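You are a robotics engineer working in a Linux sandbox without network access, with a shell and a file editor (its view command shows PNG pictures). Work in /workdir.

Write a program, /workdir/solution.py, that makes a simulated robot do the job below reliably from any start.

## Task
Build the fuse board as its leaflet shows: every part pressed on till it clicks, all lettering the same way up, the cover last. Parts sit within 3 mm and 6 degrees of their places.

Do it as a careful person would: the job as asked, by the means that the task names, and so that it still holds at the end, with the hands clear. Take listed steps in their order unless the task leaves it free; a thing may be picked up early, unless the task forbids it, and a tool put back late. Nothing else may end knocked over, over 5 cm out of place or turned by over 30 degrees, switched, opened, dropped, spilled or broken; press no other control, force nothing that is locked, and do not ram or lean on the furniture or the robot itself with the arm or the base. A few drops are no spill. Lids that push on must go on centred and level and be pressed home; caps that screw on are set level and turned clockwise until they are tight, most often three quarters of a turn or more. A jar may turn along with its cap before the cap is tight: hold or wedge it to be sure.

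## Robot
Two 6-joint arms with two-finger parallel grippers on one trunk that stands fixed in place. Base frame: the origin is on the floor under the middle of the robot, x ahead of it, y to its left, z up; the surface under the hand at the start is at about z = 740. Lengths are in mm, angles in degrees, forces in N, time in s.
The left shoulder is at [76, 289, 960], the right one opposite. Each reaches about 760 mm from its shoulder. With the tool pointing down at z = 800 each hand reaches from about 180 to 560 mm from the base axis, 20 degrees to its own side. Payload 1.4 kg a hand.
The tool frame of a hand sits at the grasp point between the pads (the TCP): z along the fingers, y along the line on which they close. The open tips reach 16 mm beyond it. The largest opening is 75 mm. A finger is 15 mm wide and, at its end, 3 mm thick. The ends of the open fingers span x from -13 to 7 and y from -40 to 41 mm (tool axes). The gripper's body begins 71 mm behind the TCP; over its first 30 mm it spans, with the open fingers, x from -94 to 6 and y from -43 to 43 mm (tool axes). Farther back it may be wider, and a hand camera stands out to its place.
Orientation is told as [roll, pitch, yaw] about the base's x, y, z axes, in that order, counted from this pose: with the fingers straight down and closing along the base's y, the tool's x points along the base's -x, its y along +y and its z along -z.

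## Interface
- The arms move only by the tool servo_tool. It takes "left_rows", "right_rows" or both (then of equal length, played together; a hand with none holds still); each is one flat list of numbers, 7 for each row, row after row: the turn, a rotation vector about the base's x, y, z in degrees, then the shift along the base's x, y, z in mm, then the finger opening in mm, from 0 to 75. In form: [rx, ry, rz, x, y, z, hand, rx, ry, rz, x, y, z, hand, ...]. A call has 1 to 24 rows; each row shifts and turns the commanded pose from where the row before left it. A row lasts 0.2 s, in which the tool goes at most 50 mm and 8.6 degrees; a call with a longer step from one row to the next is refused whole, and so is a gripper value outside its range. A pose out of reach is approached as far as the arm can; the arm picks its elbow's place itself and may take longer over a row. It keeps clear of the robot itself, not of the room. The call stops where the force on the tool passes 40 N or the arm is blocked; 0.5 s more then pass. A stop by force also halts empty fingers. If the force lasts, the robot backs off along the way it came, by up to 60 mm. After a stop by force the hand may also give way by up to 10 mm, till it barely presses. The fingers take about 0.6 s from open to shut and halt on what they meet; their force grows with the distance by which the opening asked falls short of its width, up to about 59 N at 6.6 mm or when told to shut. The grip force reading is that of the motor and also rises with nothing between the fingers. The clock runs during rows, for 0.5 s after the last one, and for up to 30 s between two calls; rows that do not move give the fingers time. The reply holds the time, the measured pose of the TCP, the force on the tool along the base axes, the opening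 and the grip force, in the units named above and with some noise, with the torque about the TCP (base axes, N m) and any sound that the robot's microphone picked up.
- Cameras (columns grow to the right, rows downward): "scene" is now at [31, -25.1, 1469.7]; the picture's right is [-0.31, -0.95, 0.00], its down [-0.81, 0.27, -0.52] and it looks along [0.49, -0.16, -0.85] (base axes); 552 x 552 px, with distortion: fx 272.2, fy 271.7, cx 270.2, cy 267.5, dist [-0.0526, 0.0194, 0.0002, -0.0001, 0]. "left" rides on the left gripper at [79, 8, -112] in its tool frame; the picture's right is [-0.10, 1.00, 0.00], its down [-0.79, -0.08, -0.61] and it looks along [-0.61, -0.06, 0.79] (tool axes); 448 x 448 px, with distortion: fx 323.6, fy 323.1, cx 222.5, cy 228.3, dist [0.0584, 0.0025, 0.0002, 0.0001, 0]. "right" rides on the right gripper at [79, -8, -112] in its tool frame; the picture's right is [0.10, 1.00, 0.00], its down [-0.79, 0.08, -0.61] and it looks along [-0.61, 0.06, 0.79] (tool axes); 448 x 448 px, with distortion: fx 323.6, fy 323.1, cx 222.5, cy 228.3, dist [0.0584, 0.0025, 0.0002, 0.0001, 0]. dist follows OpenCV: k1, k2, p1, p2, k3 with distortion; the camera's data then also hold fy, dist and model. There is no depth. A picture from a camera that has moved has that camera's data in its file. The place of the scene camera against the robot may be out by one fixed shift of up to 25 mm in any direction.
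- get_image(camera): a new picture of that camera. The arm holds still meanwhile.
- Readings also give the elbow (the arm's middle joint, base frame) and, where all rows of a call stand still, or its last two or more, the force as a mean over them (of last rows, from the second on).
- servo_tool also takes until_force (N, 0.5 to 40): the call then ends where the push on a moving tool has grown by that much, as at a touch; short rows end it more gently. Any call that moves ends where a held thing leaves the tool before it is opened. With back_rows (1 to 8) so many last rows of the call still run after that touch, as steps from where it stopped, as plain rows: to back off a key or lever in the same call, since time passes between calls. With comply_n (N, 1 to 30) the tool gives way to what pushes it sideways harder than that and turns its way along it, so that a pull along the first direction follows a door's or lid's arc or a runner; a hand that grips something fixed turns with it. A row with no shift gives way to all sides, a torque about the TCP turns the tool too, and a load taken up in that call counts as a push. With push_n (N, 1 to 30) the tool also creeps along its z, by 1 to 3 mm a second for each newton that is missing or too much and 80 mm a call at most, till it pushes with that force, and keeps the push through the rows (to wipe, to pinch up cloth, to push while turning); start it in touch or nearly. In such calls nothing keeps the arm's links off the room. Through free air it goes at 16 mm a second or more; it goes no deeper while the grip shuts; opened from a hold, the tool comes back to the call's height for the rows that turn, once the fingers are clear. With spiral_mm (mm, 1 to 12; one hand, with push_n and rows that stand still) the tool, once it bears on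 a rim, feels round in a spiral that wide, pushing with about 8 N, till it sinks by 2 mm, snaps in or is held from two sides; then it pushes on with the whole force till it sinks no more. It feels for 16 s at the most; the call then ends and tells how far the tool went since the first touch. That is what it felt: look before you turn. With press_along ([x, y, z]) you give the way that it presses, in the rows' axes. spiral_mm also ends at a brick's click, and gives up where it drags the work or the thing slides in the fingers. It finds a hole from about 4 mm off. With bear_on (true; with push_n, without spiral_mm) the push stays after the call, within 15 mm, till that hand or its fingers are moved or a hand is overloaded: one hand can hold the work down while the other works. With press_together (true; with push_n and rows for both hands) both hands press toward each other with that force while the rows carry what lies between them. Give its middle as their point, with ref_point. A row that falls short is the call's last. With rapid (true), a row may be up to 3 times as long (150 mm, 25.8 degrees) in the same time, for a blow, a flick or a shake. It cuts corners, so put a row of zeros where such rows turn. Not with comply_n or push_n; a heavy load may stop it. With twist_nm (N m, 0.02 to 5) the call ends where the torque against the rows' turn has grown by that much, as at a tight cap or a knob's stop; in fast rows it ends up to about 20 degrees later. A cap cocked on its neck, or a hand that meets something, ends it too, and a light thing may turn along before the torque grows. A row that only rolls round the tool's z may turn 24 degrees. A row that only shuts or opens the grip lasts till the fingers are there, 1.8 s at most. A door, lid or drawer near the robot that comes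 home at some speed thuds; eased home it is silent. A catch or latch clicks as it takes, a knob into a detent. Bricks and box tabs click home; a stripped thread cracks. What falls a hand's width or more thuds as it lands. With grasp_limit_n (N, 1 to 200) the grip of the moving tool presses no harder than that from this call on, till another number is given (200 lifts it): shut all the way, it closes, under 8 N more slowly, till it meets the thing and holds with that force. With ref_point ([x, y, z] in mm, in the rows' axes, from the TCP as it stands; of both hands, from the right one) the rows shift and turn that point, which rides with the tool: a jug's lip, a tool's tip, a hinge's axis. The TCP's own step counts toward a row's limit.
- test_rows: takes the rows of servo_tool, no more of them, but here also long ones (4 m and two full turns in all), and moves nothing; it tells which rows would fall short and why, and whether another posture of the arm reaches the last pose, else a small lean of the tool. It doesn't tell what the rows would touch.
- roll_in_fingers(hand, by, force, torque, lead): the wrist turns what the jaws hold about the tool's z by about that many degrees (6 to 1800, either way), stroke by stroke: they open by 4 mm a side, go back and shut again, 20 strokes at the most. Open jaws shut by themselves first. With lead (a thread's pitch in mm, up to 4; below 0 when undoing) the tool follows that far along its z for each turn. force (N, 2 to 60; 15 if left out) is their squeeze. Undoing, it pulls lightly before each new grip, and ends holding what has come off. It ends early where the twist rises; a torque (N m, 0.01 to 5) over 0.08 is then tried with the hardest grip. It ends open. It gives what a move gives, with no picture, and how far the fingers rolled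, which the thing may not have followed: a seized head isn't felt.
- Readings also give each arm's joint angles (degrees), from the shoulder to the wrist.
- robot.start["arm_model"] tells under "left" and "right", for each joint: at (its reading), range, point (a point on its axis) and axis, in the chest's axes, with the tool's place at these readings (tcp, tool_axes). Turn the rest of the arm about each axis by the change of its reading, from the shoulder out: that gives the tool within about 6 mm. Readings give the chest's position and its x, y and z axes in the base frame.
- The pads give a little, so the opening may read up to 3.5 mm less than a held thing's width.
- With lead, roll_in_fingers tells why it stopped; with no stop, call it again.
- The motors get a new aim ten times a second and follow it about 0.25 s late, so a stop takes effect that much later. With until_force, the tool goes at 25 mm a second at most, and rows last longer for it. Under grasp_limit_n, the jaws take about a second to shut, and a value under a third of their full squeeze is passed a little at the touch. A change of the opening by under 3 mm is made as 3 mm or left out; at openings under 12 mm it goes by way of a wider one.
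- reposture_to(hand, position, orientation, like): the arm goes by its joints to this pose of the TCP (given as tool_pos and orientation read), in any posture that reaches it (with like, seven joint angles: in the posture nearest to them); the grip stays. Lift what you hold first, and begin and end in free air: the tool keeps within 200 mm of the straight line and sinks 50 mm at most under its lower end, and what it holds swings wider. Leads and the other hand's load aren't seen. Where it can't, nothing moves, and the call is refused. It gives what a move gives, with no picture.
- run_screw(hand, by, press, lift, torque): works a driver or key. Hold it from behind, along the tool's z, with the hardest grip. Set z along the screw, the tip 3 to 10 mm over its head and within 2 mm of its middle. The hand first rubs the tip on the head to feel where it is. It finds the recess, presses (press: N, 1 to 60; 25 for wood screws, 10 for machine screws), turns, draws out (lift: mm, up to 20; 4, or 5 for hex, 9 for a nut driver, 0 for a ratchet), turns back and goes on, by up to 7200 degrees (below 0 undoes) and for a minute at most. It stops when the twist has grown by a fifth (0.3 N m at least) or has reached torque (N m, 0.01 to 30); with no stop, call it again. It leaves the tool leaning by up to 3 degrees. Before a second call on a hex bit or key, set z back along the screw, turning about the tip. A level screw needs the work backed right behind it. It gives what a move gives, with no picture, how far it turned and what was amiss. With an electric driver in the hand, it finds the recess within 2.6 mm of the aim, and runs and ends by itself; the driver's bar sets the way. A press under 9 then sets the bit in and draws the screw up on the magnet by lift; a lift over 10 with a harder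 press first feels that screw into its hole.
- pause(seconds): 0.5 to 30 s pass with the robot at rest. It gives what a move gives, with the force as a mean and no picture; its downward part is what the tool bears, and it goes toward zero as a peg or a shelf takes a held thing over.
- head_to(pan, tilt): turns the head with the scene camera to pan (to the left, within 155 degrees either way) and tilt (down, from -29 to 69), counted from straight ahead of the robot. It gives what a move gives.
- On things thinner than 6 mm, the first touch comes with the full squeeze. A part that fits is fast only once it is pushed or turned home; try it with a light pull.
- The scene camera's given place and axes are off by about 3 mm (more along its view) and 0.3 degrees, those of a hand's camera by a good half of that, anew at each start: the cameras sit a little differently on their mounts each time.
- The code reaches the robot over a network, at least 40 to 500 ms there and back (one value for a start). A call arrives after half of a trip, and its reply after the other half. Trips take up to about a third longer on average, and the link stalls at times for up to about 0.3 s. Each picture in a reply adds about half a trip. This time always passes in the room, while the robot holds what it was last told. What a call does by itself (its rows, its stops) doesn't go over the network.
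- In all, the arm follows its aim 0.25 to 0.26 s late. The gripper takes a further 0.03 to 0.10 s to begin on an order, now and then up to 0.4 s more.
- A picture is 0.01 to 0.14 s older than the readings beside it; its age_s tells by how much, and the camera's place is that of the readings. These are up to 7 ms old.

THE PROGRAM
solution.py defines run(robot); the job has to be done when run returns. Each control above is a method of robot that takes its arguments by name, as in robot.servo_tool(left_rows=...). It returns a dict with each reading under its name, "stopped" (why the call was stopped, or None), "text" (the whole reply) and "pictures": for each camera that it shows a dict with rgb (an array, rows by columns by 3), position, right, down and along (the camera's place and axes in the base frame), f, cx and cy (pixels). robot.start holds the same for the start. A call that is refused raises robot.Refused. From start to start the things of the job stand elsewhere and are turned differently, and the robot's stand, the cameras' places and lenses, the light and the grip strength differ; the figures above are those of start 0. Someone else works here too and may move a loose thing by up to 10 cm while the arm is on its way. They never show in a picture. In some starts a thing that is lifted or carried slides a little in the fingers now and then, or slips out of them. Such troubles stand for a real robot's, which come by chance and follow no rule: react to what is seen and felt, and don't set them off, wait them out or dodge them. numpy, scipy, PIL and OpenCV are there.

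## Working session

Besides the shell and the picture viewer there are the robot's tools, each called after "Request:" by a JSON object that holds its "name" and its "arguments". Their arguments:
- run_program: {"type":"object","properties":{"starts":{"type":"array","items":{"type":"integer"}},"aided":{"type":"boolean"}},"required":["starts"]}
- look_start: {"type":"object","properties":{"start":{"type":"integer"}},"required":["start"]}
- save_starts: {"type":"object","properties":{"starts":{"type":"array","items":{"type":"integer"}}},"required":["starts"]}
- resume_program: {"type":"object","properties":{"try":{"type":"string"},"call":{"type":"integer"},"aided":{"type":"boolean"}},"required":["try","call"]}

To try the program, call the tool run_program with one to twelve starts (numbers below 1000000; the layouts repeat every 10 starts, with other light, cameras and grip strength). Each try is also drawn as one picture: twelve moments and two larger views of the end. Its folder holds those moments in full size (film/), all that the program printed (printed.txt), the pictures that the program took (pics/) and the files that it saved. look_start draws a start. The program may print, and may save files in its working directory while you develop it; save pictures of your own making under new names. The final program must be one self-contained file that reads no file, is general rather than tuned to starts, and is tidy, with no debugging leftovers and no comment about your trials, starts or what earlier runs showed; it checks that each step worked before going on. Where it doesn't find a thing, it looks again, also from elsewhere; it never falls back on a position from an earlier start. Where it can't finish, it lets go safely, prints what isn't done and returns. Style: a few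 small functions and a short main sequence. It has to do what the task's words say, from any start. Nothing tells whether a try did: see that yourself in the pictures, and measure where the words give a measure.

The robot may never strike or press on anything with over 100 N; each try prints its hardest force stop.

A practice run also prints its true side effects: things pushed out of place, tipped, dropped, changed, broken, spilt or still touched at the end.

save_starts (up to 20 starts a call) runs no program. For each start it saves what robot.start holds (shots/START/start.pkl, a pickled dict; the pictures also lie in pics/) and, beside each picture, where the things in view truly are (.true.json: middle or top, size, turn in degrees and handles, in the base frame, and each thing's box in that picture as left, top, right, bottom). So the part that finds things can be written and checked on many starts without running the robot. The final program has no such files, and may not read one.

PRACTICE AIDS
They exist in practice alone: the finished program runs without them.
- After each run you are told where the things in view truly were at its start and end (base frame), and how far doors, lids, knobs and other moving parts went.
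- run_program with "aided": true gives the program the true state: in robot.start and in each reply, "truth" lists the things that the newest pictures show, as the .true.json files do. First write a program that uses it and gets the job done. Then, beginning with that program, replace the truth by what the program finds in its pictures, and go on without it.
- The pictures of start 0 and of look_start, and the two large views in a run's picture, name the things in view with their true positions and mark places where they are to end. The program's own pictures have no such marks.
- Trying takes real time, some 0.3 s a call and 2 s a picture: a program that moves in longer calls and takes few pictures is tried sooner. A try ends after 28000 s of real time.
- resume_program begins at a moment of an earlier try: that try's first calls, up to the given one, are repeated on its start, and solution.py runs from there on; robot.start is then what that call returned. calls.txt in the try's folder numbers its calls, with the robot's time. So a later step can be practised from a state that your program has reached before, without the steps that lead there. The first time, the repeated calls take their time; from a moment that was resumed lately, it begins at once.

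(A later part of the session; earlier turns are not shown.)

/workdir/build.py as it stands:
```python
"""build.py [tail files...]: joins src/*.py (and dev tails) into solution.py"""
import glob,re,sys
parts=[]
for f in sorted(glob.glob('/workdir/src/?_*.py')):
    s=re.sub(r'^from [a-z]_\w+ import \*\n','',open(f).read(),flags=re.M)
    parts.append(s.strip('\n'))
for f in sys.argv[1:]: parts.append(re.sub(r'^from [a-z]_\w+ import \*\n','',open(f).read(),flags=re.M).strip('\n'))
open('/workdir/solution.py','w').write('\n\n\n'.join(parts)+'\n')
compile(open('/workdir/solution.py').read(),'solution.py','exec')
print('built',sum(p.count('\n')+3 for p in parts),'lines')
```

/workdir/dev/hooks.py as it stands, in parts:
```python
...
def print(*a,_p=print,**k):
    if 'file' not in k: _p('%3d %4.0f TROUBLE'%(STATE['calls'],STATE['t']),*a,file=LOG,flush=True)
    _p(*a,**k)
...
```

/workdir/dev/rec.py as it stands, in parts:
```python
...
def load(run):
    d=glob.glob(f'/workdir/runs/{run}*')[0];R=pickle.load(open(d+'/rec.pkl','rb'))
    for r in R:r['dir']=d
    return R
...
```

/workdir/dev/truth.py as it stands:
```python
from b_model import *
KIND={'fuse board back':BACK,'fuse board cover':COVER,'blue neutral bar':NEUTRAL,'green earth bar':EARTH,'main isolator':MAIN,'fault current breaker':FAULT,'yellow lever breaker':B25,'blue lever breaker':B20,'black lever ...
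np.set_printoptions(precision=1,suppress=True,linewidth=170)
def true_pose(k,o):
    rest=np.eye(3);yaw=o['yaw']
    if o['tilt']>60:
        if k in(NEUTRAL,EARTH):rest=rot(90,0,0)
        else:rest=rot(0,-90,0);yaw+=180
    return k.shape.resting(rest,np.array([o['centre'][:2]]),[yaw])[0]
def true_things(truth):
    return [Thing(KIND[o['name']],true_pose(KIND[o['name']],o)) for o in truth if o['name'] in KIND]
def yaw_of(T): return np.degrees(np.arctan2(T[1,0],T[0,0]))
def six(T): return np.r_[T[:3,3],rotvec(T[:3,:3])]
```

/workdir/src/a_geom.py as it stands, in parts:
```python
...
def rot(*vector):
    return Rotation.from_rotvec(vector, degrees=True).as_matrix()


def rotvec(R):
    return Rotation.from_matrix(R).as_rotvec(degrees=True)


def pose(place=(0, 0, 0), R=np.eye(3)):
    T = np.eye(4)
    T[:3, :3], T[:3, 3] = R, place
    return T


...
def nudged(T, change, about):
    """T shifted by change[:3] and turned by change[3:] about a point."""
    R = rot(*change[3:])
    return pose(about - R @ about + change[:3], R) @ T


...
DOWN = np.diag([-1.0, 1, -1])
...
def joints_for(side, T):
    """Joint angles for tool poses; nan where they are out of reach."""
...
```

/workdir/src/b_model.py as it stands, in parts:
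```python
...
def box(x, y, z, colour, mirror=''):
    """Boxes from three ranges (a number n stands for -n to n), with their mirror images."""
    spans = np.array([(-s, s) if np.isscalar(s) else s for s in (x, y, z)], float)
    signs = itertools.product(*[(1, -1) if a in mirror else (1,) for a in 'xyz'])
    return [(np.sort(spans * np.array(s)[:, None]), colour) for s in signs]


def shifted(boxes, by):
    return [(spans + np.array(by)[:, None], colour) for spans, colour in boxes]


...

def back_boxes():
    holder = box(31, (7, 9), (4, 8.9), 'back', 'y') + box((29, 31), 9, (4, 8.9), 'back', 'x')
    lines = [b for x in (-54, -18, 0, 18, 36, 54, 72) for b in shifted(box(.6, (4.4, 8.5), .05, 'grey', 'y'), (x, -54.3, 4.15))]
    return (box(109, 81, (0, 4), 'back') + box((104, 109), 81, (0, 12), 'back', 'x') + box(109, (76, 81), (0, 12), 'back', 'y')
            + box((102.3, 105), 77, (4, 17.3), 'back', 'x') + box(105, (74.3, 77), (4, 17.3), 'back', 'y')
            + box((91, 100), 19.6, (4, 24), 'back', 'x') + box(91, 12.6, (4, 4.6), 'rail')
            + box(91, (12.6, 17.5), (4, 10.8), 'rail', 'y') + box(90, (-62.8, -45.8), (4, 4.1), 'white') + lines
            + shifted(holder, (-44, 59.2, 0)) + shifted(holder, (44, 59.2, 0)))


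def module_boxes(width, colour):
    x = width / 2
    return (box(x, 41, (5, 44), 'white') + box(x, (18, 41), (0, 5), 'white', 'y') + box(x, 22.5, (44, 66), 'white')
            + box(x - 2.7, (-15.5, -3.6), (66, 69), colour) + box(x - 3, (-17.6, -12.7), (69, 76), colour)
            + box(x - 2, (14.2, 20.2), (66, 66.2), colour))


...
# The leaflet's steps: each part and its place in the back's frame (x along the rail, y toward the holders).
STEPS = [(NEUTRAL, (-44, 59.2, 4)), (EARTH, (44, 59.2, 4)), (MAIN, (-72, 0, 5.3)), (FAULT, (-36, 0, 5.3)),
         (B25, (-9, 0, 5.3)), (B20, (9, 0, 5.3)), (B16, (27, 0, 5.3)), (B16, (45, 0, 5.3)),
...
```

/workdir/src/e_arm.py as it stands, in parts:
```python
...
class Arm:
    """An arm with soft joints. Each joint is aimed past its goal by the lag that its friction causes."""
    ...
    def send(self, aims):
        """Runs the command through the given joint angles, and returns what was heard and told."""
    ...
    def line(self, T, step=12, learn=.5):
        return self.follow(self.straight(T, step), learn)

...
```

View /workdir/start0/pics/000_scene.png

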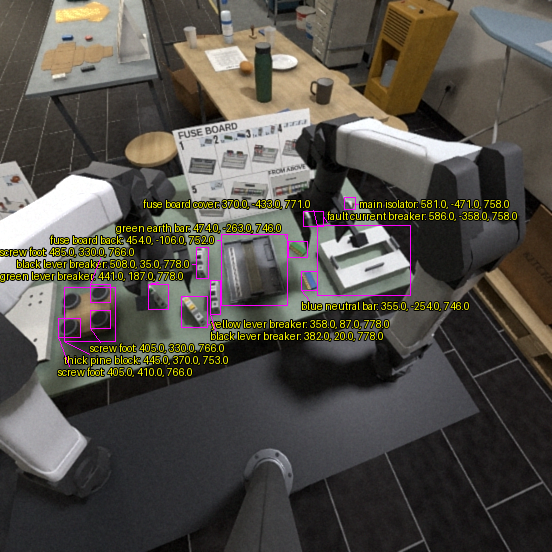

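```bash
cd /workdir; ls runs | tail -5; cat dev/cback.py dev/calib.py dev/show.py; ls runs/021*; ls lib pics | head -30
```

```text
018_start24
019_start24
020_start24
020_start25
021_start28
from calib import *
from rec import *
def make(p):
    holder = box(p['hl'], (p['hwi'], p['hw']), (p['f'], p['ht']), 'back', 'y') + box((p['hli'], p['hl']), p['hw'], (p['f'], p['ht']), 'back', 'x')
    lines = [b for x in (-54, -18, 0, 18, 36, 54, 72) for b in shifted(box(.6, (4.4, 8.5), .05, 'grey', 'y'), (x, -p['sy'], p['f']+.15))]
    X,Y,f=p['X'],p['Y'],p['f']
    return (box(X, Y, (0, f), 'back') + box((p['lx']-1, X), Y, (0, p['ledge']), 'back', 'x') + box(X, (p['ly']-1, Y), (0, p['ledge']), 'back', 'y')
            + box((p['lxi'], p['lx']), p['ly'], (f, p['lip']), 'back', 'x') + box(p['lx'], (p['lyi'], p['ly']), (f, p['lip']), 'back', 'y')
            + box((p['e0'], p['e1']), p['ey'], (f, p['ez']), 'back', 'x') + box(p['e0'], p['ri'], (f, p['rf']), 'rail')
            + box(p['e0'], (p['ri'], p['ro']), (f, p['rt']), 'rail', 'y') + box(p['sx'], (-p['sy']-p['sw'], -p['sy']+p['sw']), (f, f+.1), 'white') + lines
            + shifted(holder, (-p['hx'], p['hy'], 0)) + shifted(holder, (p['hx'], p['hy'], 0)))
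p=dict(X=109,Y=81,f=4,ledge=12,lx=105,ly=77,lxi=102.3,lyi=74.3,lip=17.3,e0=91,e1=100,ey=19.6,ez=24,ri=12.6,ro=17.5,rf=4.6,rt=10.8,sx=90,sy=54.3,sw=8.5,hl=30.5,hli=28.5,hw=8.6,hwi=6.6,ht=8.9,hx=44,hy=59.2)
obs=[]
for s in range(20,30):
    for e in gathered(s)[1:]:
        if e['kind']=='back':
            v=view_of(e);sc,T,_=identify(v,[BACK],apply(e['T'],BACK.shape.mid)[:2],25);obs.append([v,T,()])
R=[r for r in load('021') if r['shape']=='back' and r['score']>.45]
for r in R[::3]+[r for r in load('018') if r['shape']=='back']:
    v=view(r)
    for s,T in r['others']:
        m=np.zeros(v.free.shape,np.uint8)
        for c in v.project(T,shape_of(s).corners): cv2.fillConvexPoly(m,cv2.convexHull(np.int32(c.round())),1)
        v.free&=cv2.dilate(m,np.ones((11,11)))==0
    obs.append([v,r['T'],()])
print(len(obs))
p=calibrate(make,p,obs,2,fixed=('X',),psig=.7)
pickle.dump((p,[o[1] for o in obs]),open('back.pkl','wb'))
sh=Shape(make(p),2)
sheet([draw(o[0],[(sh,o[1])],1.8,(800,600),at=(224,165)) for o in (obs[2],obs[12],obs[-5],obs[-1])],2)
from show import *
def sides(sh,P):
    """for points on edges: box index and side sign per axis"""
    lo=abs(P[:,None]-sh.low)<1e-6;hi=abs(P[:,None]-sh.high)<1e-6
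    ins=((P[:,None]>sh.low-1e-6)&(P[:,None]<sh.high+1e-6)).all(2)
    B=(((lo|hi).sum(2)>=2)&ins).argmax(1);i=np.arange(len(P))
    return B,hi[i,B].astype(int)-lo[i,B]
def calibrate(make,p,obs,step,fixed=(),rounds=((3,1),(3,1),(2,.7),(2,.7),(2,.7),(1.5,.6),(1.5,.6),(1.5,.6)),psig=2.):
    """obs: [view,T,args]"""
    p=dict(p);p0=dict(p);names=[k for k in p if k not in fixed];m=len(names)
    for reach,blur in rounds:
        H=np.eye(m)/psig**2;g=np.array([p[k]-p0[k] for k in names])/psig**2;rs=[];cache={}
        for o in obs:
            v,T,args=o[:3]
            if args not in cache:
                sh=Shape(make(p,*args),step);alt=[]
                for k in names:
                    q=dict(p);q[k]+=.01;alt.append(np.array([b[0] for b in make(q,*args)]).transpose(2,0,1))
                cache[args]=sh,alt
            sh,alt=cache[args]
            sc,T=match(v,sh,Guess(T,pose(apply(T,sh.mid)),(20,20,20,8,8,8)),3);o[1]=T
            E=Edges(v,sh,T,most=2000);uv=v.project(T,E.points);st,vo=E.peaks(uv,4);vo=vo*bell(st,reach/2)*len(uv);w=vo.sum(1);goal=uv+E.normals*(vo@st/(w+1e-9))[:,None]
            res=lambda U,P:((v.project(U,P)-goal)*E.normals).sum(1)
            r=res(T,E.points);c=apply(T,sh.mid)
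            Jp=np.column_stack([(res(nudged(T,e*.01,c),E.points)-r)/.01 for e in np.eye(6)])
            B,S=sides(sh,E.points)
            Jq=np.array([(res(T,E.points+np.where(S>0,(hi-sh.high)[B],np.where(S<0,(lo-sh.low)[B],0)))-r)/.01 for lo,hi in alt]).T
            W=w
            A=Jp.T@(Jp*W[:,None])+np.eye(6)*.01;Bm=Jp.T@(Jq*W[:,None])
            H+=Jq.T@(Jq*W[:,None])-Bm.T@np.linalg.solve(A,Bm);g+=Jq.T@(W*r)-Bm.T@np.linalg.solve(A,Jp.T@(W*r))
            rs.append((sc,np.sqrt((W*r*r).sum()/W.sum())))
        d=-np.linalg.solve(H,g)
        for k,x in zip(names,d):p[k]+=1.3*x
    print('score, rms',np.mean(rs,0).round(3).tolist(),'last step %.2f'%np.abs(d).max())
    print({k:round(float(x),2) for k,x in p.items()});print(dict(zip(names,np.sqrt(np.diag(np.linalg.inv(H))).round(2).tolist())))
    return p
def section(obs,axis,spans,ur,zr,res=.1,mirror=True):
    """edge rays in the plane across `axis` (0: along x), averaged over spans along it"""
    u=np.arange(*ur,res);z=np.arange(*zr,res)[::-1];U,Z=np.meshgrid(u,z);acc=np.zeros(U.shape);n=np.zeros(U.shape)+2
    for o in obs:
        v,T=o[:2];gx,gy=v.gradient(.6)
        for sgn in ((1,-1) if mirror else (1,)):
          for a0,a1 in spans:
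            tot=np.zeros(U.shape+(3,));cnt=np.zeros(U.shape)
            for a in np.linspace(a0,a1,8):
                P=np.stack([np.full(U.shape,a),sgn*U,Z] if axis==0 else [sgn*U,np.full(U.shape,a),Z],-1)
                uv=v.project(T,P.reshape(-1,3)).reshape(U.shape+(2,));c=P[len(z)//2,len(u)//2]
                d=unit(v.project(T,c+np.eye(3)[axis])-v.project(T,c));ok=v.at(v.free,uv)
                f=lambda g:cv2.remap(g,np.float32(uv),None,cv2.INTER_CUBIC)
                tot+=(f(gx)*-d[1]+f(gy)*d[0])*ok[...,None];cnt+=ok
            if cnt.mean()<5:continue
            m=norm(tot,axis=-1)/np.maximum(cnt,1)
            e=apply(inv(T),v.T[:3,3]);way=unit(np.array([sgn*e[1-axis]-u.mean(),e[2]-z.mean()]));nx,ny=way[1]*2,way[0]*2
            X,Y=np.meshgrid(np.arange(len(u),dtype=np.float32),np.arange(len(z),dtype=np.float32))
            sft=lambda k:cv2.remap(np.float32(m),np.float32(X+k*nx),np.float32(Y+k*ny),cv2.INTER_LINEAR,borderMode=cv2.BORDER_REPLICATE)
            acc+=((m>=sft(1))&(m>=sft(-1)))*np.clip(m/.05,0,1)*(cnt>4);n+=cnt>4
    im=cv2.cvtColor(np.uint8(255*np.clip(acc/n/(acc/n).max(),0,1)),cv2.COLOR_GRAY2BGR);k=2.5
    im=cv2.resize(im,None,fx=k,fy=k)
    for x in range(int(np.ceil(ur[0])),int(ur[1])+1):
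        X=int((x-ur[0])/res*k);cv2.line(im,(X,im.shape[0]-6),(X,im.shape[0]),(0,255,255),1)
        if x%2==0:cv2.putText(im,str(x),(X-10,im.shape[0]-9),0,.4,(0,255,255),1)
    for y in range(int(np.ceil(zr[0])),int(zr[1])+1):
        Y=int((z[0]-y)/res*k);cv2.line(im,(0,Y),(6,Y),(0,255,255),1)
        if y%2==0:cv2.putText(im,str(y),(8,Y+4),0,.4,(0,255,255),1)
        for x in range(int(np.ceil(ur[0])),int(ur[1])+1):
            if x%2==0 and y%2==0: cv2.circle(im,(int((x-ur[0])/res*k),Y),1,(0,0,255),-1)
    return im
import sys;sys.path[:0]=['/workdir/src','/workdir/dev']
import glob,pickle,time,json
from c_vision import *
from truth import *
def picture(v,k=1.5,gamma=.75):
    L,g,w=np.moveaxis(v.tints,-1,0)
    b=L-.5*g-.8*w-.0*g; b=L-.5*g-1.1*w; r=b+2*w; gr=g+(r+b)/2
    im=(255*((np.exp(np.dstack([b,gr,r]))-10).clip(0,255)/255)**gamma).astype(np.uint8)
    return cv2.resize(im,None,fx=k,fy=k,interpolation=cv2.INTER_CUBIC)
def draw(v,items,k=1.5,crop=None,text='',flip=True,mask=False,at=None):
    im=picture(v,k);pts=[]
    if mask:
        cs,_=cv2.findContours(cv2.resize(np.uint8(v.free),None,fx=k,fy=k,interpolation=cv2.INTER_NEAREST),cv2.RETR_LIST,cv2.CHAIN_APPROX_NONE);cv2.drawContours(im,cs,-1,(255,128,0),1)
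    for n,it in enumerate(items):
        sh,T=it[:2];E=Edges(v,sh,T,[o[:2] for j,o in enumerate(items) if j!=n] if len(items)<3 else [],most=1500)
        uv=(v.project(T,E.points)+.5)*k-.5;pts.append(uv)
        for p,su in zip(uv,E.sure):cv2.circle(im,tuple(np.int32(p*16)),8,it[2] if len(it)>2 else (0,0,255) if su else (255,0,255),-1,cv2.LINE_AA,4)
    if crop:
        p=np.vstack(pts) if pts else [];c=(p.min(0)+p.max(0))/2 if len(p) else v.size*k/2
        if at is not None:c=np.array(at)*k
        im=cv2.getRectSubPix(im,(crop,crop) if np.isscalar(crop) else crop,(float(int(c[0])),float(int(c[1]))))
    if flip and v.size[0]==448: im=im[::-1,::-1].copy()
    cv2.putText(im,text,(3,12),0,.42,(0,255,255),1)
    return im
def sheet(ims,cols,name='/workdir/m.png'):
    H=max(i.shape[0] for i in ims);W=max(i.shape[1] for i in ims)
    ims=[cv2.copyMakeBorder(i,0,H-i.shape[0],0,W-i.shape[1],0) for i in ims]
    while len(ims)%cols: ims.append(np.zeros_like(ims[0]))
    cv2.imwrite(name,np.vstack([np.hstack(ims[i:i+cols]) for i in range(0,len(ims),cols)]))
def gathered(s):
    return pickle.load(open(glob.glob(f'/workdir/runs/01[56]_start{s}/log.pkl')[0],'rb'))
def view_of(e): return View(e['pic'],e.get('tool'),e.get('width',75))
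def old_views(run):
    L=pickle.load(open(f'/workdir/runs/{run}/log.pkl','rb'));out=[]
    for e in L:
        if 'pic' in e and e['cam']!='scene':
            s=e['cam'];T=pose(e['r'][s+'_tool_pos'],Rotation.from_euler('xyz',e['r'][s+'_orientation'],degrees=True).as_matrix()@DOWN)
            v=View(e['pic'],T,e['r'][s+'_width']);v.e=e;v.tool=T;out.append(v)
    return out
calls.txt
film
film.png
log.txt
pics
printed.txt
rec.pkl
solution.py
lib:
__pycache__
arm0.py
arm1.py
calib.py
dbg.py
exp.py
kin.py
vis.py

pics:
```

```bash
cd /workdir/dev; sed -i 's/^p=dict(X=109.*/p=dict(X=109,Y=81,f=4.2,ledge=12,lx=106,ly=78,lxi=102.5,lyi=74.4,lip=17.4,e0=91,e1=98,ey=19.6,ez=23.6,ri=12.6,ro=17.6,rf=4.6,rt=10.5,sx=90,sy=54.2,sw=8.5,hl=31.4,hli=28.7,hw=9.2,hwi=6.7,ht=10,hx=45,hy=60)/' cback.py; time python3 cback.py
```

```text
23
score, rms [0.728, 0.358] last step 0.01
{'X': 109.0, 'Y': 80.97, 'f': 4.25, 'ledge': 12.03, 'lx': 106.25, 'ly': 77.13, 'lxi': 102.47, 'lyi': 74.36, 'lip': 17.5, 'e0': 91.07, 'e1': 97.95, 'ey': 19.4, 'ez': 23.68, 'ri': 12.68, 'ro': 17.69, 'rf': 4.44, 'rt': 10.62, 'sx': 89.76, 'sy': 54.12, 'sw': 8.53, 'hl': 31.37, 'hli': 28.71, 'hw': 9.37, 'hwi': 6.62, 'ht': 9.77, 'hx': 45.02, 'hy': 59.98}
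{'Y': 0.03, 'f': 0.26, 'ledge': 0.27, 'lx': 0.05, 'ly': 0.04, 'lxi': 0.04, 'lyi': 0.03, 'lip': 0.26, 'e0': 0.04, 'e1': 0.05, 'ey': 0.05, 'ez': 0.27, 'ri': 0.02, 'ro': 0.02, 'rf': 0.27, 'rt': 0.27, 'sx': 0.08, 'sy': 0.03, 'sw': 0.02, 'hl': 0.04, 'hli': 0.04, 'hw': 0.02, 'hwi': 0.02, 'ht': 0.27, 'hx': 0.03, 'hy': 0.03}
real	0m55.022s
user	1m41.382s
sys	0m2.721s
```

View /workdir/m.png

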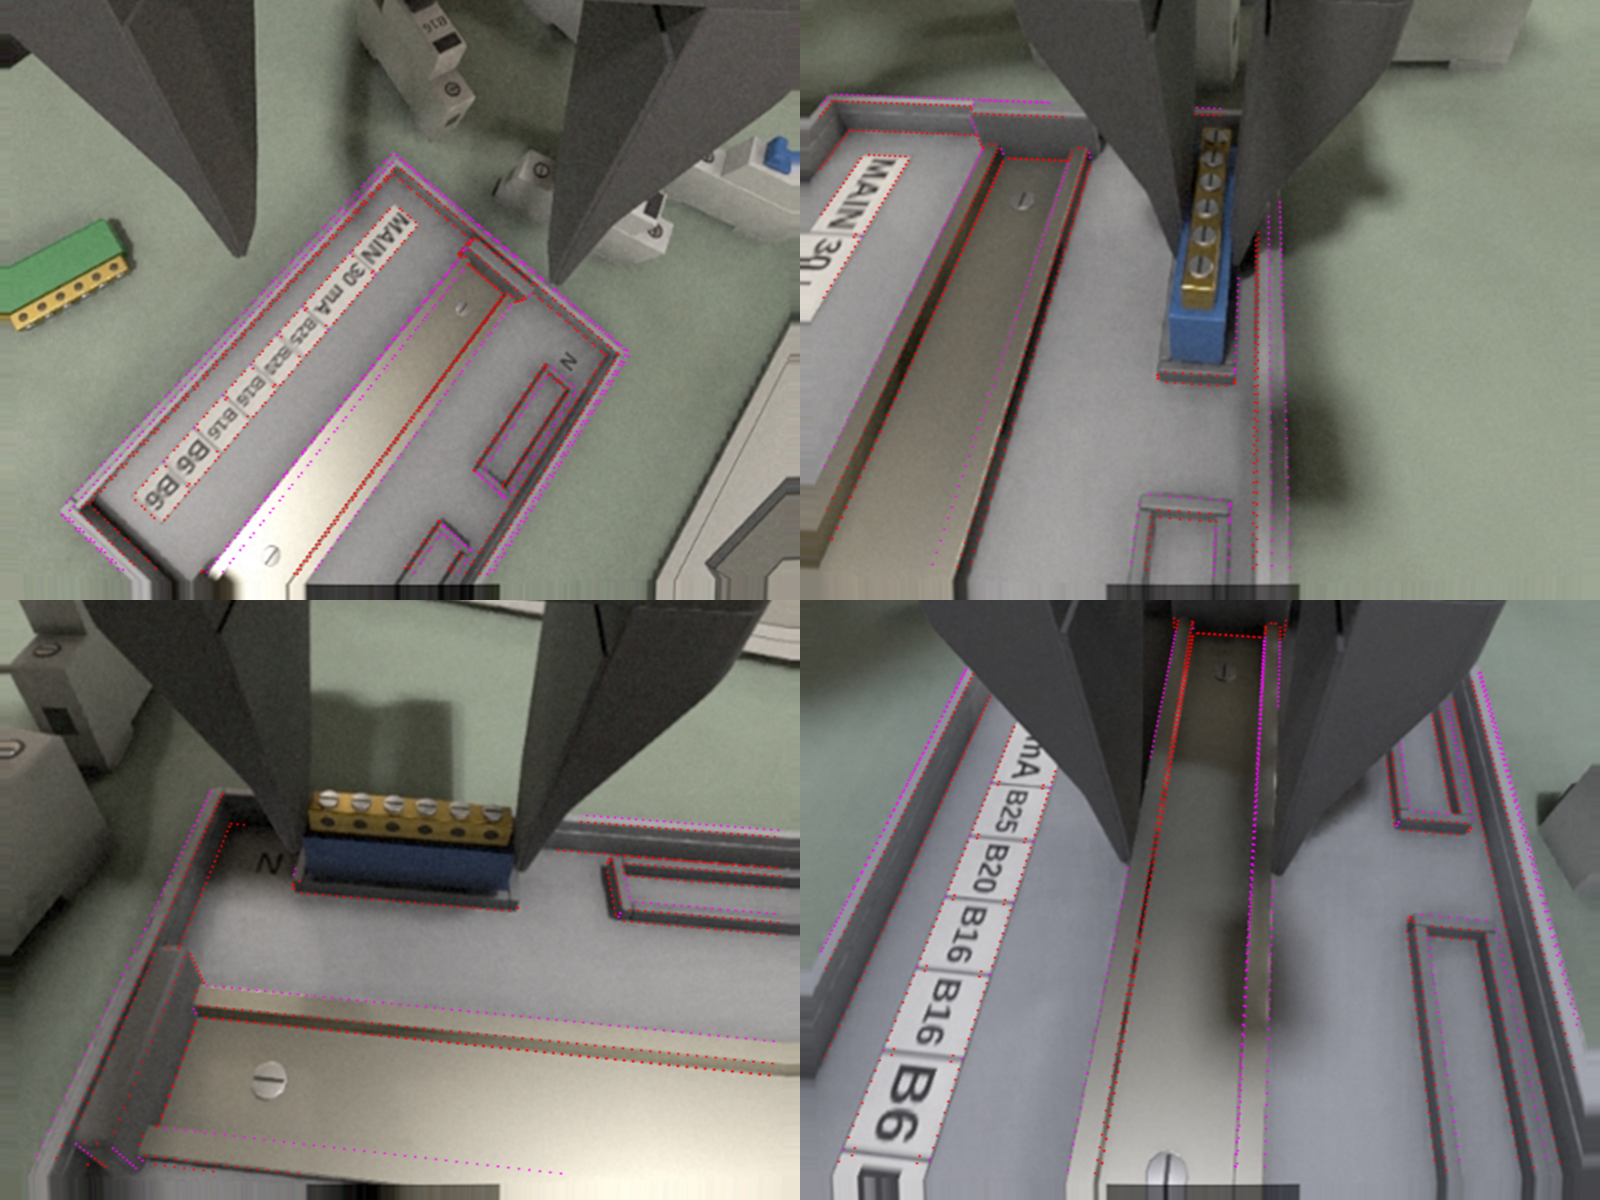

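```bash
cd /workdir; python3 - <<'E'
import re
s=open('src/b_model.py').read()
a=s.index('def back_boxes');b=s.index('def module_boxes')
s=s[:a]+'''def back_boxes():
    holder = box(31.4, (6.6, 9.4), (4, 9.6), 'back', 'y') + box((28.7, 31.4), 9.4, (4, 9.6), 'back', 'x')
    lines = [b for x in (-54, -18, 0, 18, 36, 54, 72) for b in shifted(box(.6, (4.4, 8.5), .05, 'grey', 'y'), (x, -54.1, 4.15))]
    return (box(109, 81, (0, 4), 'back') + box((104, 109), 81, (0, 12), 'back', 'x') + box(109, (76, 81), (0, 12), 'back', 'y')
            + box((102.5, 106), 77.2, (4, 17.3), 'back', 'x') + box(106, (74.4, 77.2), (4, 17.3), 'back', 'y')
            + box((91, 98), 19.4, (4, 23.6), 'back', 'x') + box(91, 12.7, (4, 4.3), 'rail')
            + box(91, (12.7, 17.6), (4, 10.5), 'rail', 'y') + box(89.8, (-62.6, -45.6), (4, 4.1), 'white') + lines
            + shifted(holder, (-45, 60, 0)) + shifted(holder, (45, 60, 0)))


'''+s[b:]
s=s.replace('(-44, 59.2, 4)','(-45, 60, 4)').replace('(44, 59.2, 4)','(45, 60, 4)')
open('src/b_model.py','w').write(s)
E
cat > dev/x1.py <<'E'
import pickle
np.set_printoptions(precision=2,suppress=True,linewidth=170)
def run(robot):
    arm=Arm(robot,'right');L=[]
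    T=pose((420,-200,900),rot(0,0,10)@DOWN)
    arm.line(T)
    base=arm.aim.copy()
    def go(aim,rows=1):
        arm.send([aim]*rows);L.append((arm.reply['time'],aim-base,arm.q-base,arm.T[:3,3].copy()))
    band=(arm.lag[1]-arm.lag[0])
    a=base.copy()
    for sgn in (1,-1,1):
        a=arm.q+arm.lag[int(sgn>0)]-sgn*.4
        for k in range(22):
            a=a+sgn*.08;go(a)
        for k in range(3): go(a,8)
    pickle.dump(L,open('L.pkl','wb'))
E
python3 build.py dev/x1.py
```

```text
built 1233 lines
```

Request:
{"name": "run_program", "arguments": {"starts": [20], "aided": true}}

```text
start 20: the program ran to its end; ended at 76 s after 77 calls; force stops 0; side effects: none; picture: runs/022_start20/film.png
truly, at the start (base frame, mm): fuse board back middle [454.0, -106.0, 752.0], turned 174.0 degrees; blue neutral bar middle [355.0, -254.0, 746.0], turned 179.0 degrees; green earth bar middle [474.0, -263.0, 746.0], turned -151.0 degrees; main isolator middle [581.0, -471.0, 758.0], turned -115.0 degrees; fault current breaker middle [586.0, -358.0, 758.0], turned 96.0 degrees; yellow lever breaker middle [358.0, 87.0, 778.0], turned -67.0 degrees; blue lever breaker middle [517.0, 88.0, 778.0], turned -87.0 degrees; black lever breaker middle [508.0, 35.0, 778.0], turned -103.0 degrees; black lever breaker middle [382.0, 20.0, 778.0], turned -101.0 degrees; green lever breaker middle [594.0, 204.0, 778.0], turned -80.0 degrees; green lever breaker middle [441.0, 187.0, 778.0], turned -61.0 degrees; fuse board cover middle [370.0, -433.0, 771.0], turned -88.0 degrees; screw foot middle [405.0, 410.0, 766.0], turned -90.0 degrees; screw foot middle [405.0, 330.0, 766.0], turned -90.0 degrees; thick pine block middle [445.0, 370.0, 753.0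], turned -90.0 degrees; screw foot middle [485.0, 410.0, 766.0], turned -90.0 degrees
truly, at the end (base frame, mm): fuse board back middle [454.0, -106.0, 752.0], turned 174.0 degrees; blue neutral bar middle [355.0, -254.0, 746.0], turned 179.0 degrees; green earth bar middle [474.0, -263.0, 746.0], turned -151.0 degrees; main isolator middle [581.0, -471.0, 758.0], turned -115.0 degrees; fault current breaker middle [586.0, -358.0, 758.0], turned 96.0 degrees; yellow lever breaker middle [358.0, 87.0, 778.0], turned -67.0 degrees; blue lever breaker middle [517.0, 88.0, 778.0], turned -87.0 degrees; black lever breaker middle [508.0, 35.0, 778.0], turned -103.0 degrees; black lever breaker middle [382.0, 20.0, 778.0], turned -101.0 degrees; green lever breaker middle [594.0, 204.0, 778.0], turned -80.0 degrees; green lever breaker middle [441.0, 187.0, 778.0], turned -61.0 degrees; fuse board cover middle [370.0, -433.0, 771.0], turned -88.0 degrees; screw foot middle [405.0, 410.0, 766.0], turned -90.0 degrees; screw foot middle [405.0, 330.0, 766.0], turned -90.0 degrees; thick pine block middle [445.0, 370.0, 753.0], turned -90.0 degrees; screw foot middle [485.0, 410.0, 766.0], turned -90.0 degrees
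```

```bash
cd /workdir; python3 -c "import matplotlib; print(matplotlib.__version__)"; cat > dev/plot.py <<'E'
import numpy as np,cv2
COL=[(200,0,0),(0,0,220),(0,150,0),(0,150,220),(180,0,180),(0,0,0)]
def panel(series,w=420,h=300,title='',dots=True):
    im=np.full((h,w,3),255,np.uint8);P=np.vstack([np.column_stack(s) for s in series]);lo,hi=np.nanmin(P,0),np.nanmax(P,0);hi=np.maximum(hi,lo+1e-6)
    f=lambda p:np.int32(np.round((p-lo)/(hi-lo)*(w-50,-(h-40))+(40,h-20)))
    for k in (0,1):
        st=10**np.floor(np.log10((hi-lo)[k]/3));st*=[1,2,5][int(((hi-lo)[k]/st>8))+int(((hi-lo)[k]/st>16))]
        for t in np.arange(np.ceil(lo[k]/st),hi[k]/st+1e-9)*st:
            a,b=lo.copy(),hi.copy();a[k]=b[k]=t;cv2.line(im,tuple(f(a)),tuple(f(b)),(225,225,225));cv2.putText(im,'%g'%round(t,4),tuple(f(a)+((-8,14),(-38,4))[k]),0,.35,(0,0,0))
    for s,c in zip(series,COL*9):
        p=f(np.column_stack(s));cv2.polylines(im,[p],False,c,1,cv2.LINE_AA)
        if dots:
            for q in p:cv2.circle(im,tuple(q),2,c,-1)
    cv2.putText(im,title,(45,12),0,.45,(0,0,0));return im
def save(ims,cols):
    while len(ims)%cols:ims.append(ims[0]*0+255)
    cv2.imwrite('/workdir/m.png',np.vstack([np.hstack(ims[i:i+cols]) for i in range(0,len(ims),cols)]))
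E
cd dev; python3 - <<'E'
from plot import *
import pickle
L=pickle.load(open('/workdir/runs/022_start20/L.pkl','rb'))
A=np.array([l[1] for l in L]);Q=np.array([l[2] for l in L])
save([panel([(A[k:k+25,j],Q[k:k+25,j]) for k in (0,25,50)],title='j%d'%j) for j in range(6)],3)
E
```

```text
Traceback (most recent call last):
  File "<string>", line 1, in <module>
    import matplotlib; print(matplotlib.__version__)
    ^^^^^^^^^^^^^^^^^
ModuleNotFoundError: No module named 'matplotlib'
```

View /workdir/m.png

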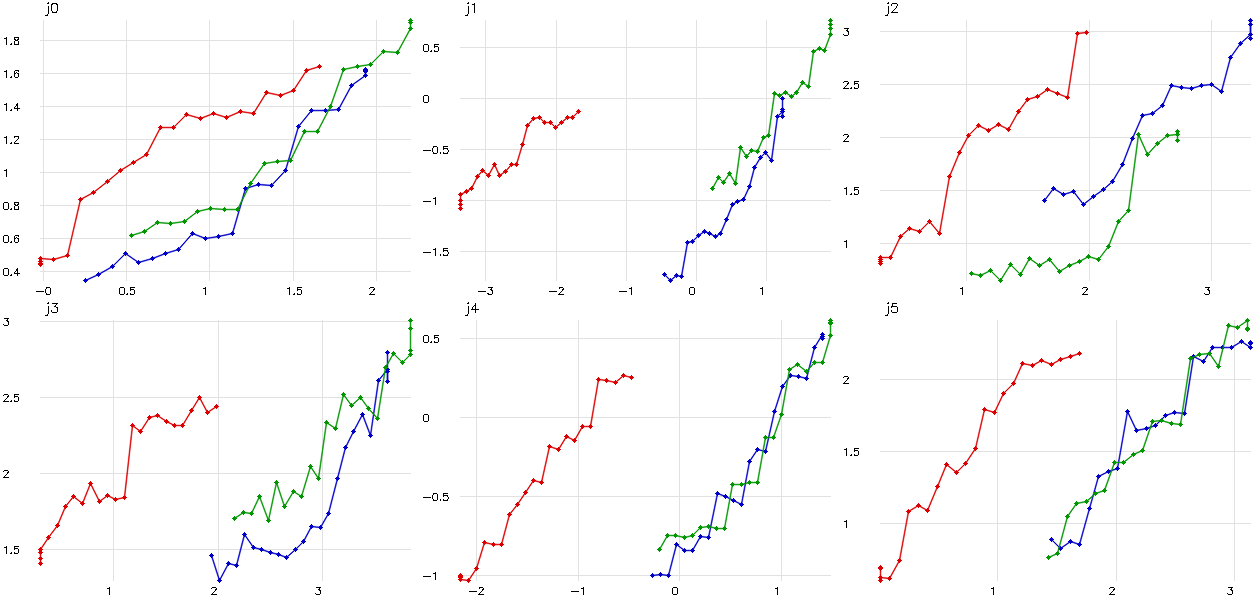

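```bash
cd /workdir; cat > dev/x1.py <<'E'
import pickle
np.set_printoptions(precision=2,suppress=True,linewidth=170)
def run(robot):
    arm=Arm(robot,'right');rng=np.random.default_rng(0)
    T=pose((420,-200,900),rot(0,0,10)@DOWN)
    arm.line(T)
    q0=joints_for('right',T);lo,hi=arm.lag.copy();mid=(lo+hi)/2;half=(hi-lo)/2
    s=np.array([1,1,1,-1,1,1])
    def back(d,n): return lambda q:[q+mid-s*(half+d)]*2+[q+mid-s*d+s*half*.7]+[q+mid+s*half-s*d*(1-(k+1)/n) for k in range(n)]+[q+mid+s*half]*2+[q+mid]
    def dither(n,a,hold): return lambda q:[q+mid+s*half*(a+(.7-a)*k/(n-1))*(-1)**k for k in range(n) for _ in range(hold)]+[q+mid]
    for name,f in [('back1 n1',back(1,1)),('back1 n3',back(1,3)),('back2 n1',back(2,1)),('back2 n4',back(2,4)),('dith 22 2.2 1',dither(22,2.2,1)),('dith 22 3.2 1',dither(22,3.2,1)),('dith 11 1.8 2',dither(11,1.8,2))]:
        E=[];J=[]
        for k in range(9):
            U=nudged(T,rng.normal(size=6)*(1.5,1.5,1.5,.7,.7,.7),T[:3,3]);q=joints_for('right',U)
            arm.send(f(q));E.append(np.r_[(arm.T-U)[:3,3],rotvec(arm.T[:3,:3]@U[:3,:3].T)]);J.append(arm.q-q)
        print(name,'mean',np.mean(E,0),'std',np.std(E,0,ddof=1),'jstd',np.std(J,0,ddof=1))
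E
python3 build.py dev/x1.py
```

```text
built 1232 lines
```

Request:
{"name": "run_program", "arguments": {"starts": [20], "aided": true}}

```text
start 20: the program ran to its end; ended at 290 s after 92 calls; force stops 0; side effects: none; picture: runs/023_start20/film.png
truly, at the start (base frame, mm): fuse board back middle [454.0, -106.0, 752.0], turned 174.0 degrees; blue neutral bar middle [355.0, -254.0, 746.0], turned 179.0 degrees; green earth bar middle [474.0, -263.0, 746.0], turned -151.0 degrees; main isolator middle [581.0, -471.0, 758.0], turned -115.0 degrees; fault current breaker middle [586.0, -358.0, 758.0], turned 96.0 degrees; yellow lever breaker middle [358.0, 87.0, 778.0], turned -67.0 degrees; blue lever breaker middle [517.0, 88.0, 778.0], turned -87.0 degrees; black lever breaker middle [508.0, 35.0, 778.0], turned -103.0 degrees; black lever breaker middle [382.0, 20.0, 778.0], turned -101.0 degrees; green lever breaker middle [594.0, 204.0, 778.0], turned -80.0 degrees; green lever breaker middle [441.0, 187.0, 778.0], turned -61.0 degrees; fuse board cover middle [370.0, -433.0, 771.0], turned -88.0 degrees; screw foot middle [405.0, 410.0, 766.0], turned -90.0 degrees; screw foot middle [405.0, 330.0, 766.0], turned -90.0 degrees; thick pine block middle [445.0, 370.0, 753.0], turned -90.0 degrees; screw foot middle [485.0, 410.0, 766.0], turned -90.0 degrees
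truly, at the end (base frame, mm): fuse board back middle [454.0, -106.0, 752.0], turned 174.0 degrees; blue neutral bar middle [355.0, -254.0, 746.0], turned 179.0 degrees; green earth bar middle [474.0, -263.0, 746.0], turned -151.0 degrees; main isolator middle [581.0, -471.0, 758.0], turned -115.0 degrees; fault current breaker middle [586.0, -358.0, 758.0], turned 96.0 degrees; yellow lever breaker middle [358.0, 87.0, 778.0], turned -67.0 degrees; blue lever breaker middle [517.0, 88.0, 778.0], turned -87.0 degrees; black lever breaker middle [508.0, 35.0, 778.0], turned -103.0 degrees; black lever breaker middle [382.0, 20.0, 778.0], turned -101.0 degrees; green lever breaker middle [594.0, 204.0, 778.0], turned -80.0 degrees; green lever breaker middle [441.0, 187.0, 778.0], turned -61.0 degrees; fuse board cover middle [370.0, -433.0, 771.0], turned -88.0 degrees; screw foot middle [405.0, 410.0, 766.0], turned -90.0 degrees; screw foot middle [405.0, 330.0, 766.0], turned -90.0 degrees; thick pine block middle [445.0, 370.0, 753.0], turned -90.0 degrees; screw foot middle [485.0, 410.0, 766.0], turned -90.0 degrees
back1 n1 mean [ 1.    0.11 -0.74  0.1   0.01 -0.15] std [1.16 0.78 0.8  0.09 0.13 0.13] jstd [0.11 0.27 0.37 0.13 0.08 0.12]
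back1 n3 mean [ 1.7   0.17  0.85  0.19 -0.29 -0.29] std [0.69 0.32 0.86 0.09 0.07 0.06] jstd [0.06 0.15 0.25 0.15 0.08 0.09]
back2 n1 mean [ 0.37  0.48 -2.32  0.08  0.41 -0.13] std [0.45 0.97 0.71 0.09 0.09 0.12] jstd [0.11 0.18 0.26 0.19 0.1  0.19]
back2 n4 mean [ 1.79 -0.56  0.35  0.2  -0.25 -0.23] std [0.38 0.21 0.38 0.08 0.06 0.08] jstd [0.03 0.12 0.18 0.14 0.08 0.1 ]
dith 22 2.2 1 mean [ 0.9  -0.01 -3.09 -0.17  0.23 -0.19] std [0.77 0.72 1.59 0.16 0.3  0.13] jstd [0.05 0.21 0.19 0.15 0.12 0.14]
dith 22 3.2 1 mean [ 1.62 -0.03  0.21  0.18 -0.15 -0.06] std [0.74 0.48 1.27 0.09 0.22 0.1 ] jstd [0.07 0.16 0.28 0.2  0.05 0.12]
dith 11 1.8 2 mean [ 2.36 -0.03 -0.62  0.18 -0.15 -0.12] std [1.25 0.53 1.19 0.05 0.17 0.2 ] jstd [0.06 0.27 0.33 0.23 0.05 0.22]
```

```bash
cd /workdir; head -8 runs/021*/calls.txt | cut -c1-150; tail -2 runs/021*/calls.txt | cut -c1-150; tail -3 runs/021*/log.txt; cat runs/021*/printed.txt | tail -3; grep -n "get_image" runs/021*/calls.txt | head -4; grep -n "pic " runs/021*/log.txt | head -4
```

```text
1 0.8 s reposture_to
2 1.7 s reposture_to
3 6.4 s servo_tool
4 9.3 s servo_tool
5 10.5 s head_to
6 10.7 s get_image
7 17.5 s servo_tool
8 17.7 s get_image
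596 1016.4 s servo_tool
597 1018.2 s servo_tool
597 1018   -> False
597 1018 TROUBLE the green earth bar does not click
597 1018 TROUBLE calls 597 t 1018.2 cpu 64
the green earth bar does not click
the green earth bar does not click
calls 597 t 1018.2 cpu 64
6:6 10.7 s get_image
8:8 17.7 s get_image
11:11 27.1 s get_image
13:13 32.0 s get_image
5:  8   18     identify back 0.52 [ 407.6 -129.9  744.8] off [-5.9  0.7] yaw -81 up 1.00 ['fuse board  [409.0, -131.0] y-85 t0 z740.0'] pic 9
7: 11   27     identify cover 0.74 [ 332.1 -418.8  770.1] off [6.1 2.9] yaw 82 up 1.00 ['fuse board  [329.0, -420.0] y-101 t0 z740.0'] pic 12
9: 13   32     identify fault current breaker 0.83 [ 504.2 -311.4  755.2] off [-19.6   0.3] yaw 81 up -0.02 ['fault curre [501.0, -314.0] y124 t90 z740.0'] pic 14
11: 15   37     identify main isolator 0.84 [ 544.2 -500.4  754.3] off [10.4  7.8] yaw -179 up 0.01 ['main isolat [539.0, -502.0] y-68 t90 z740.0'] pic 16
```

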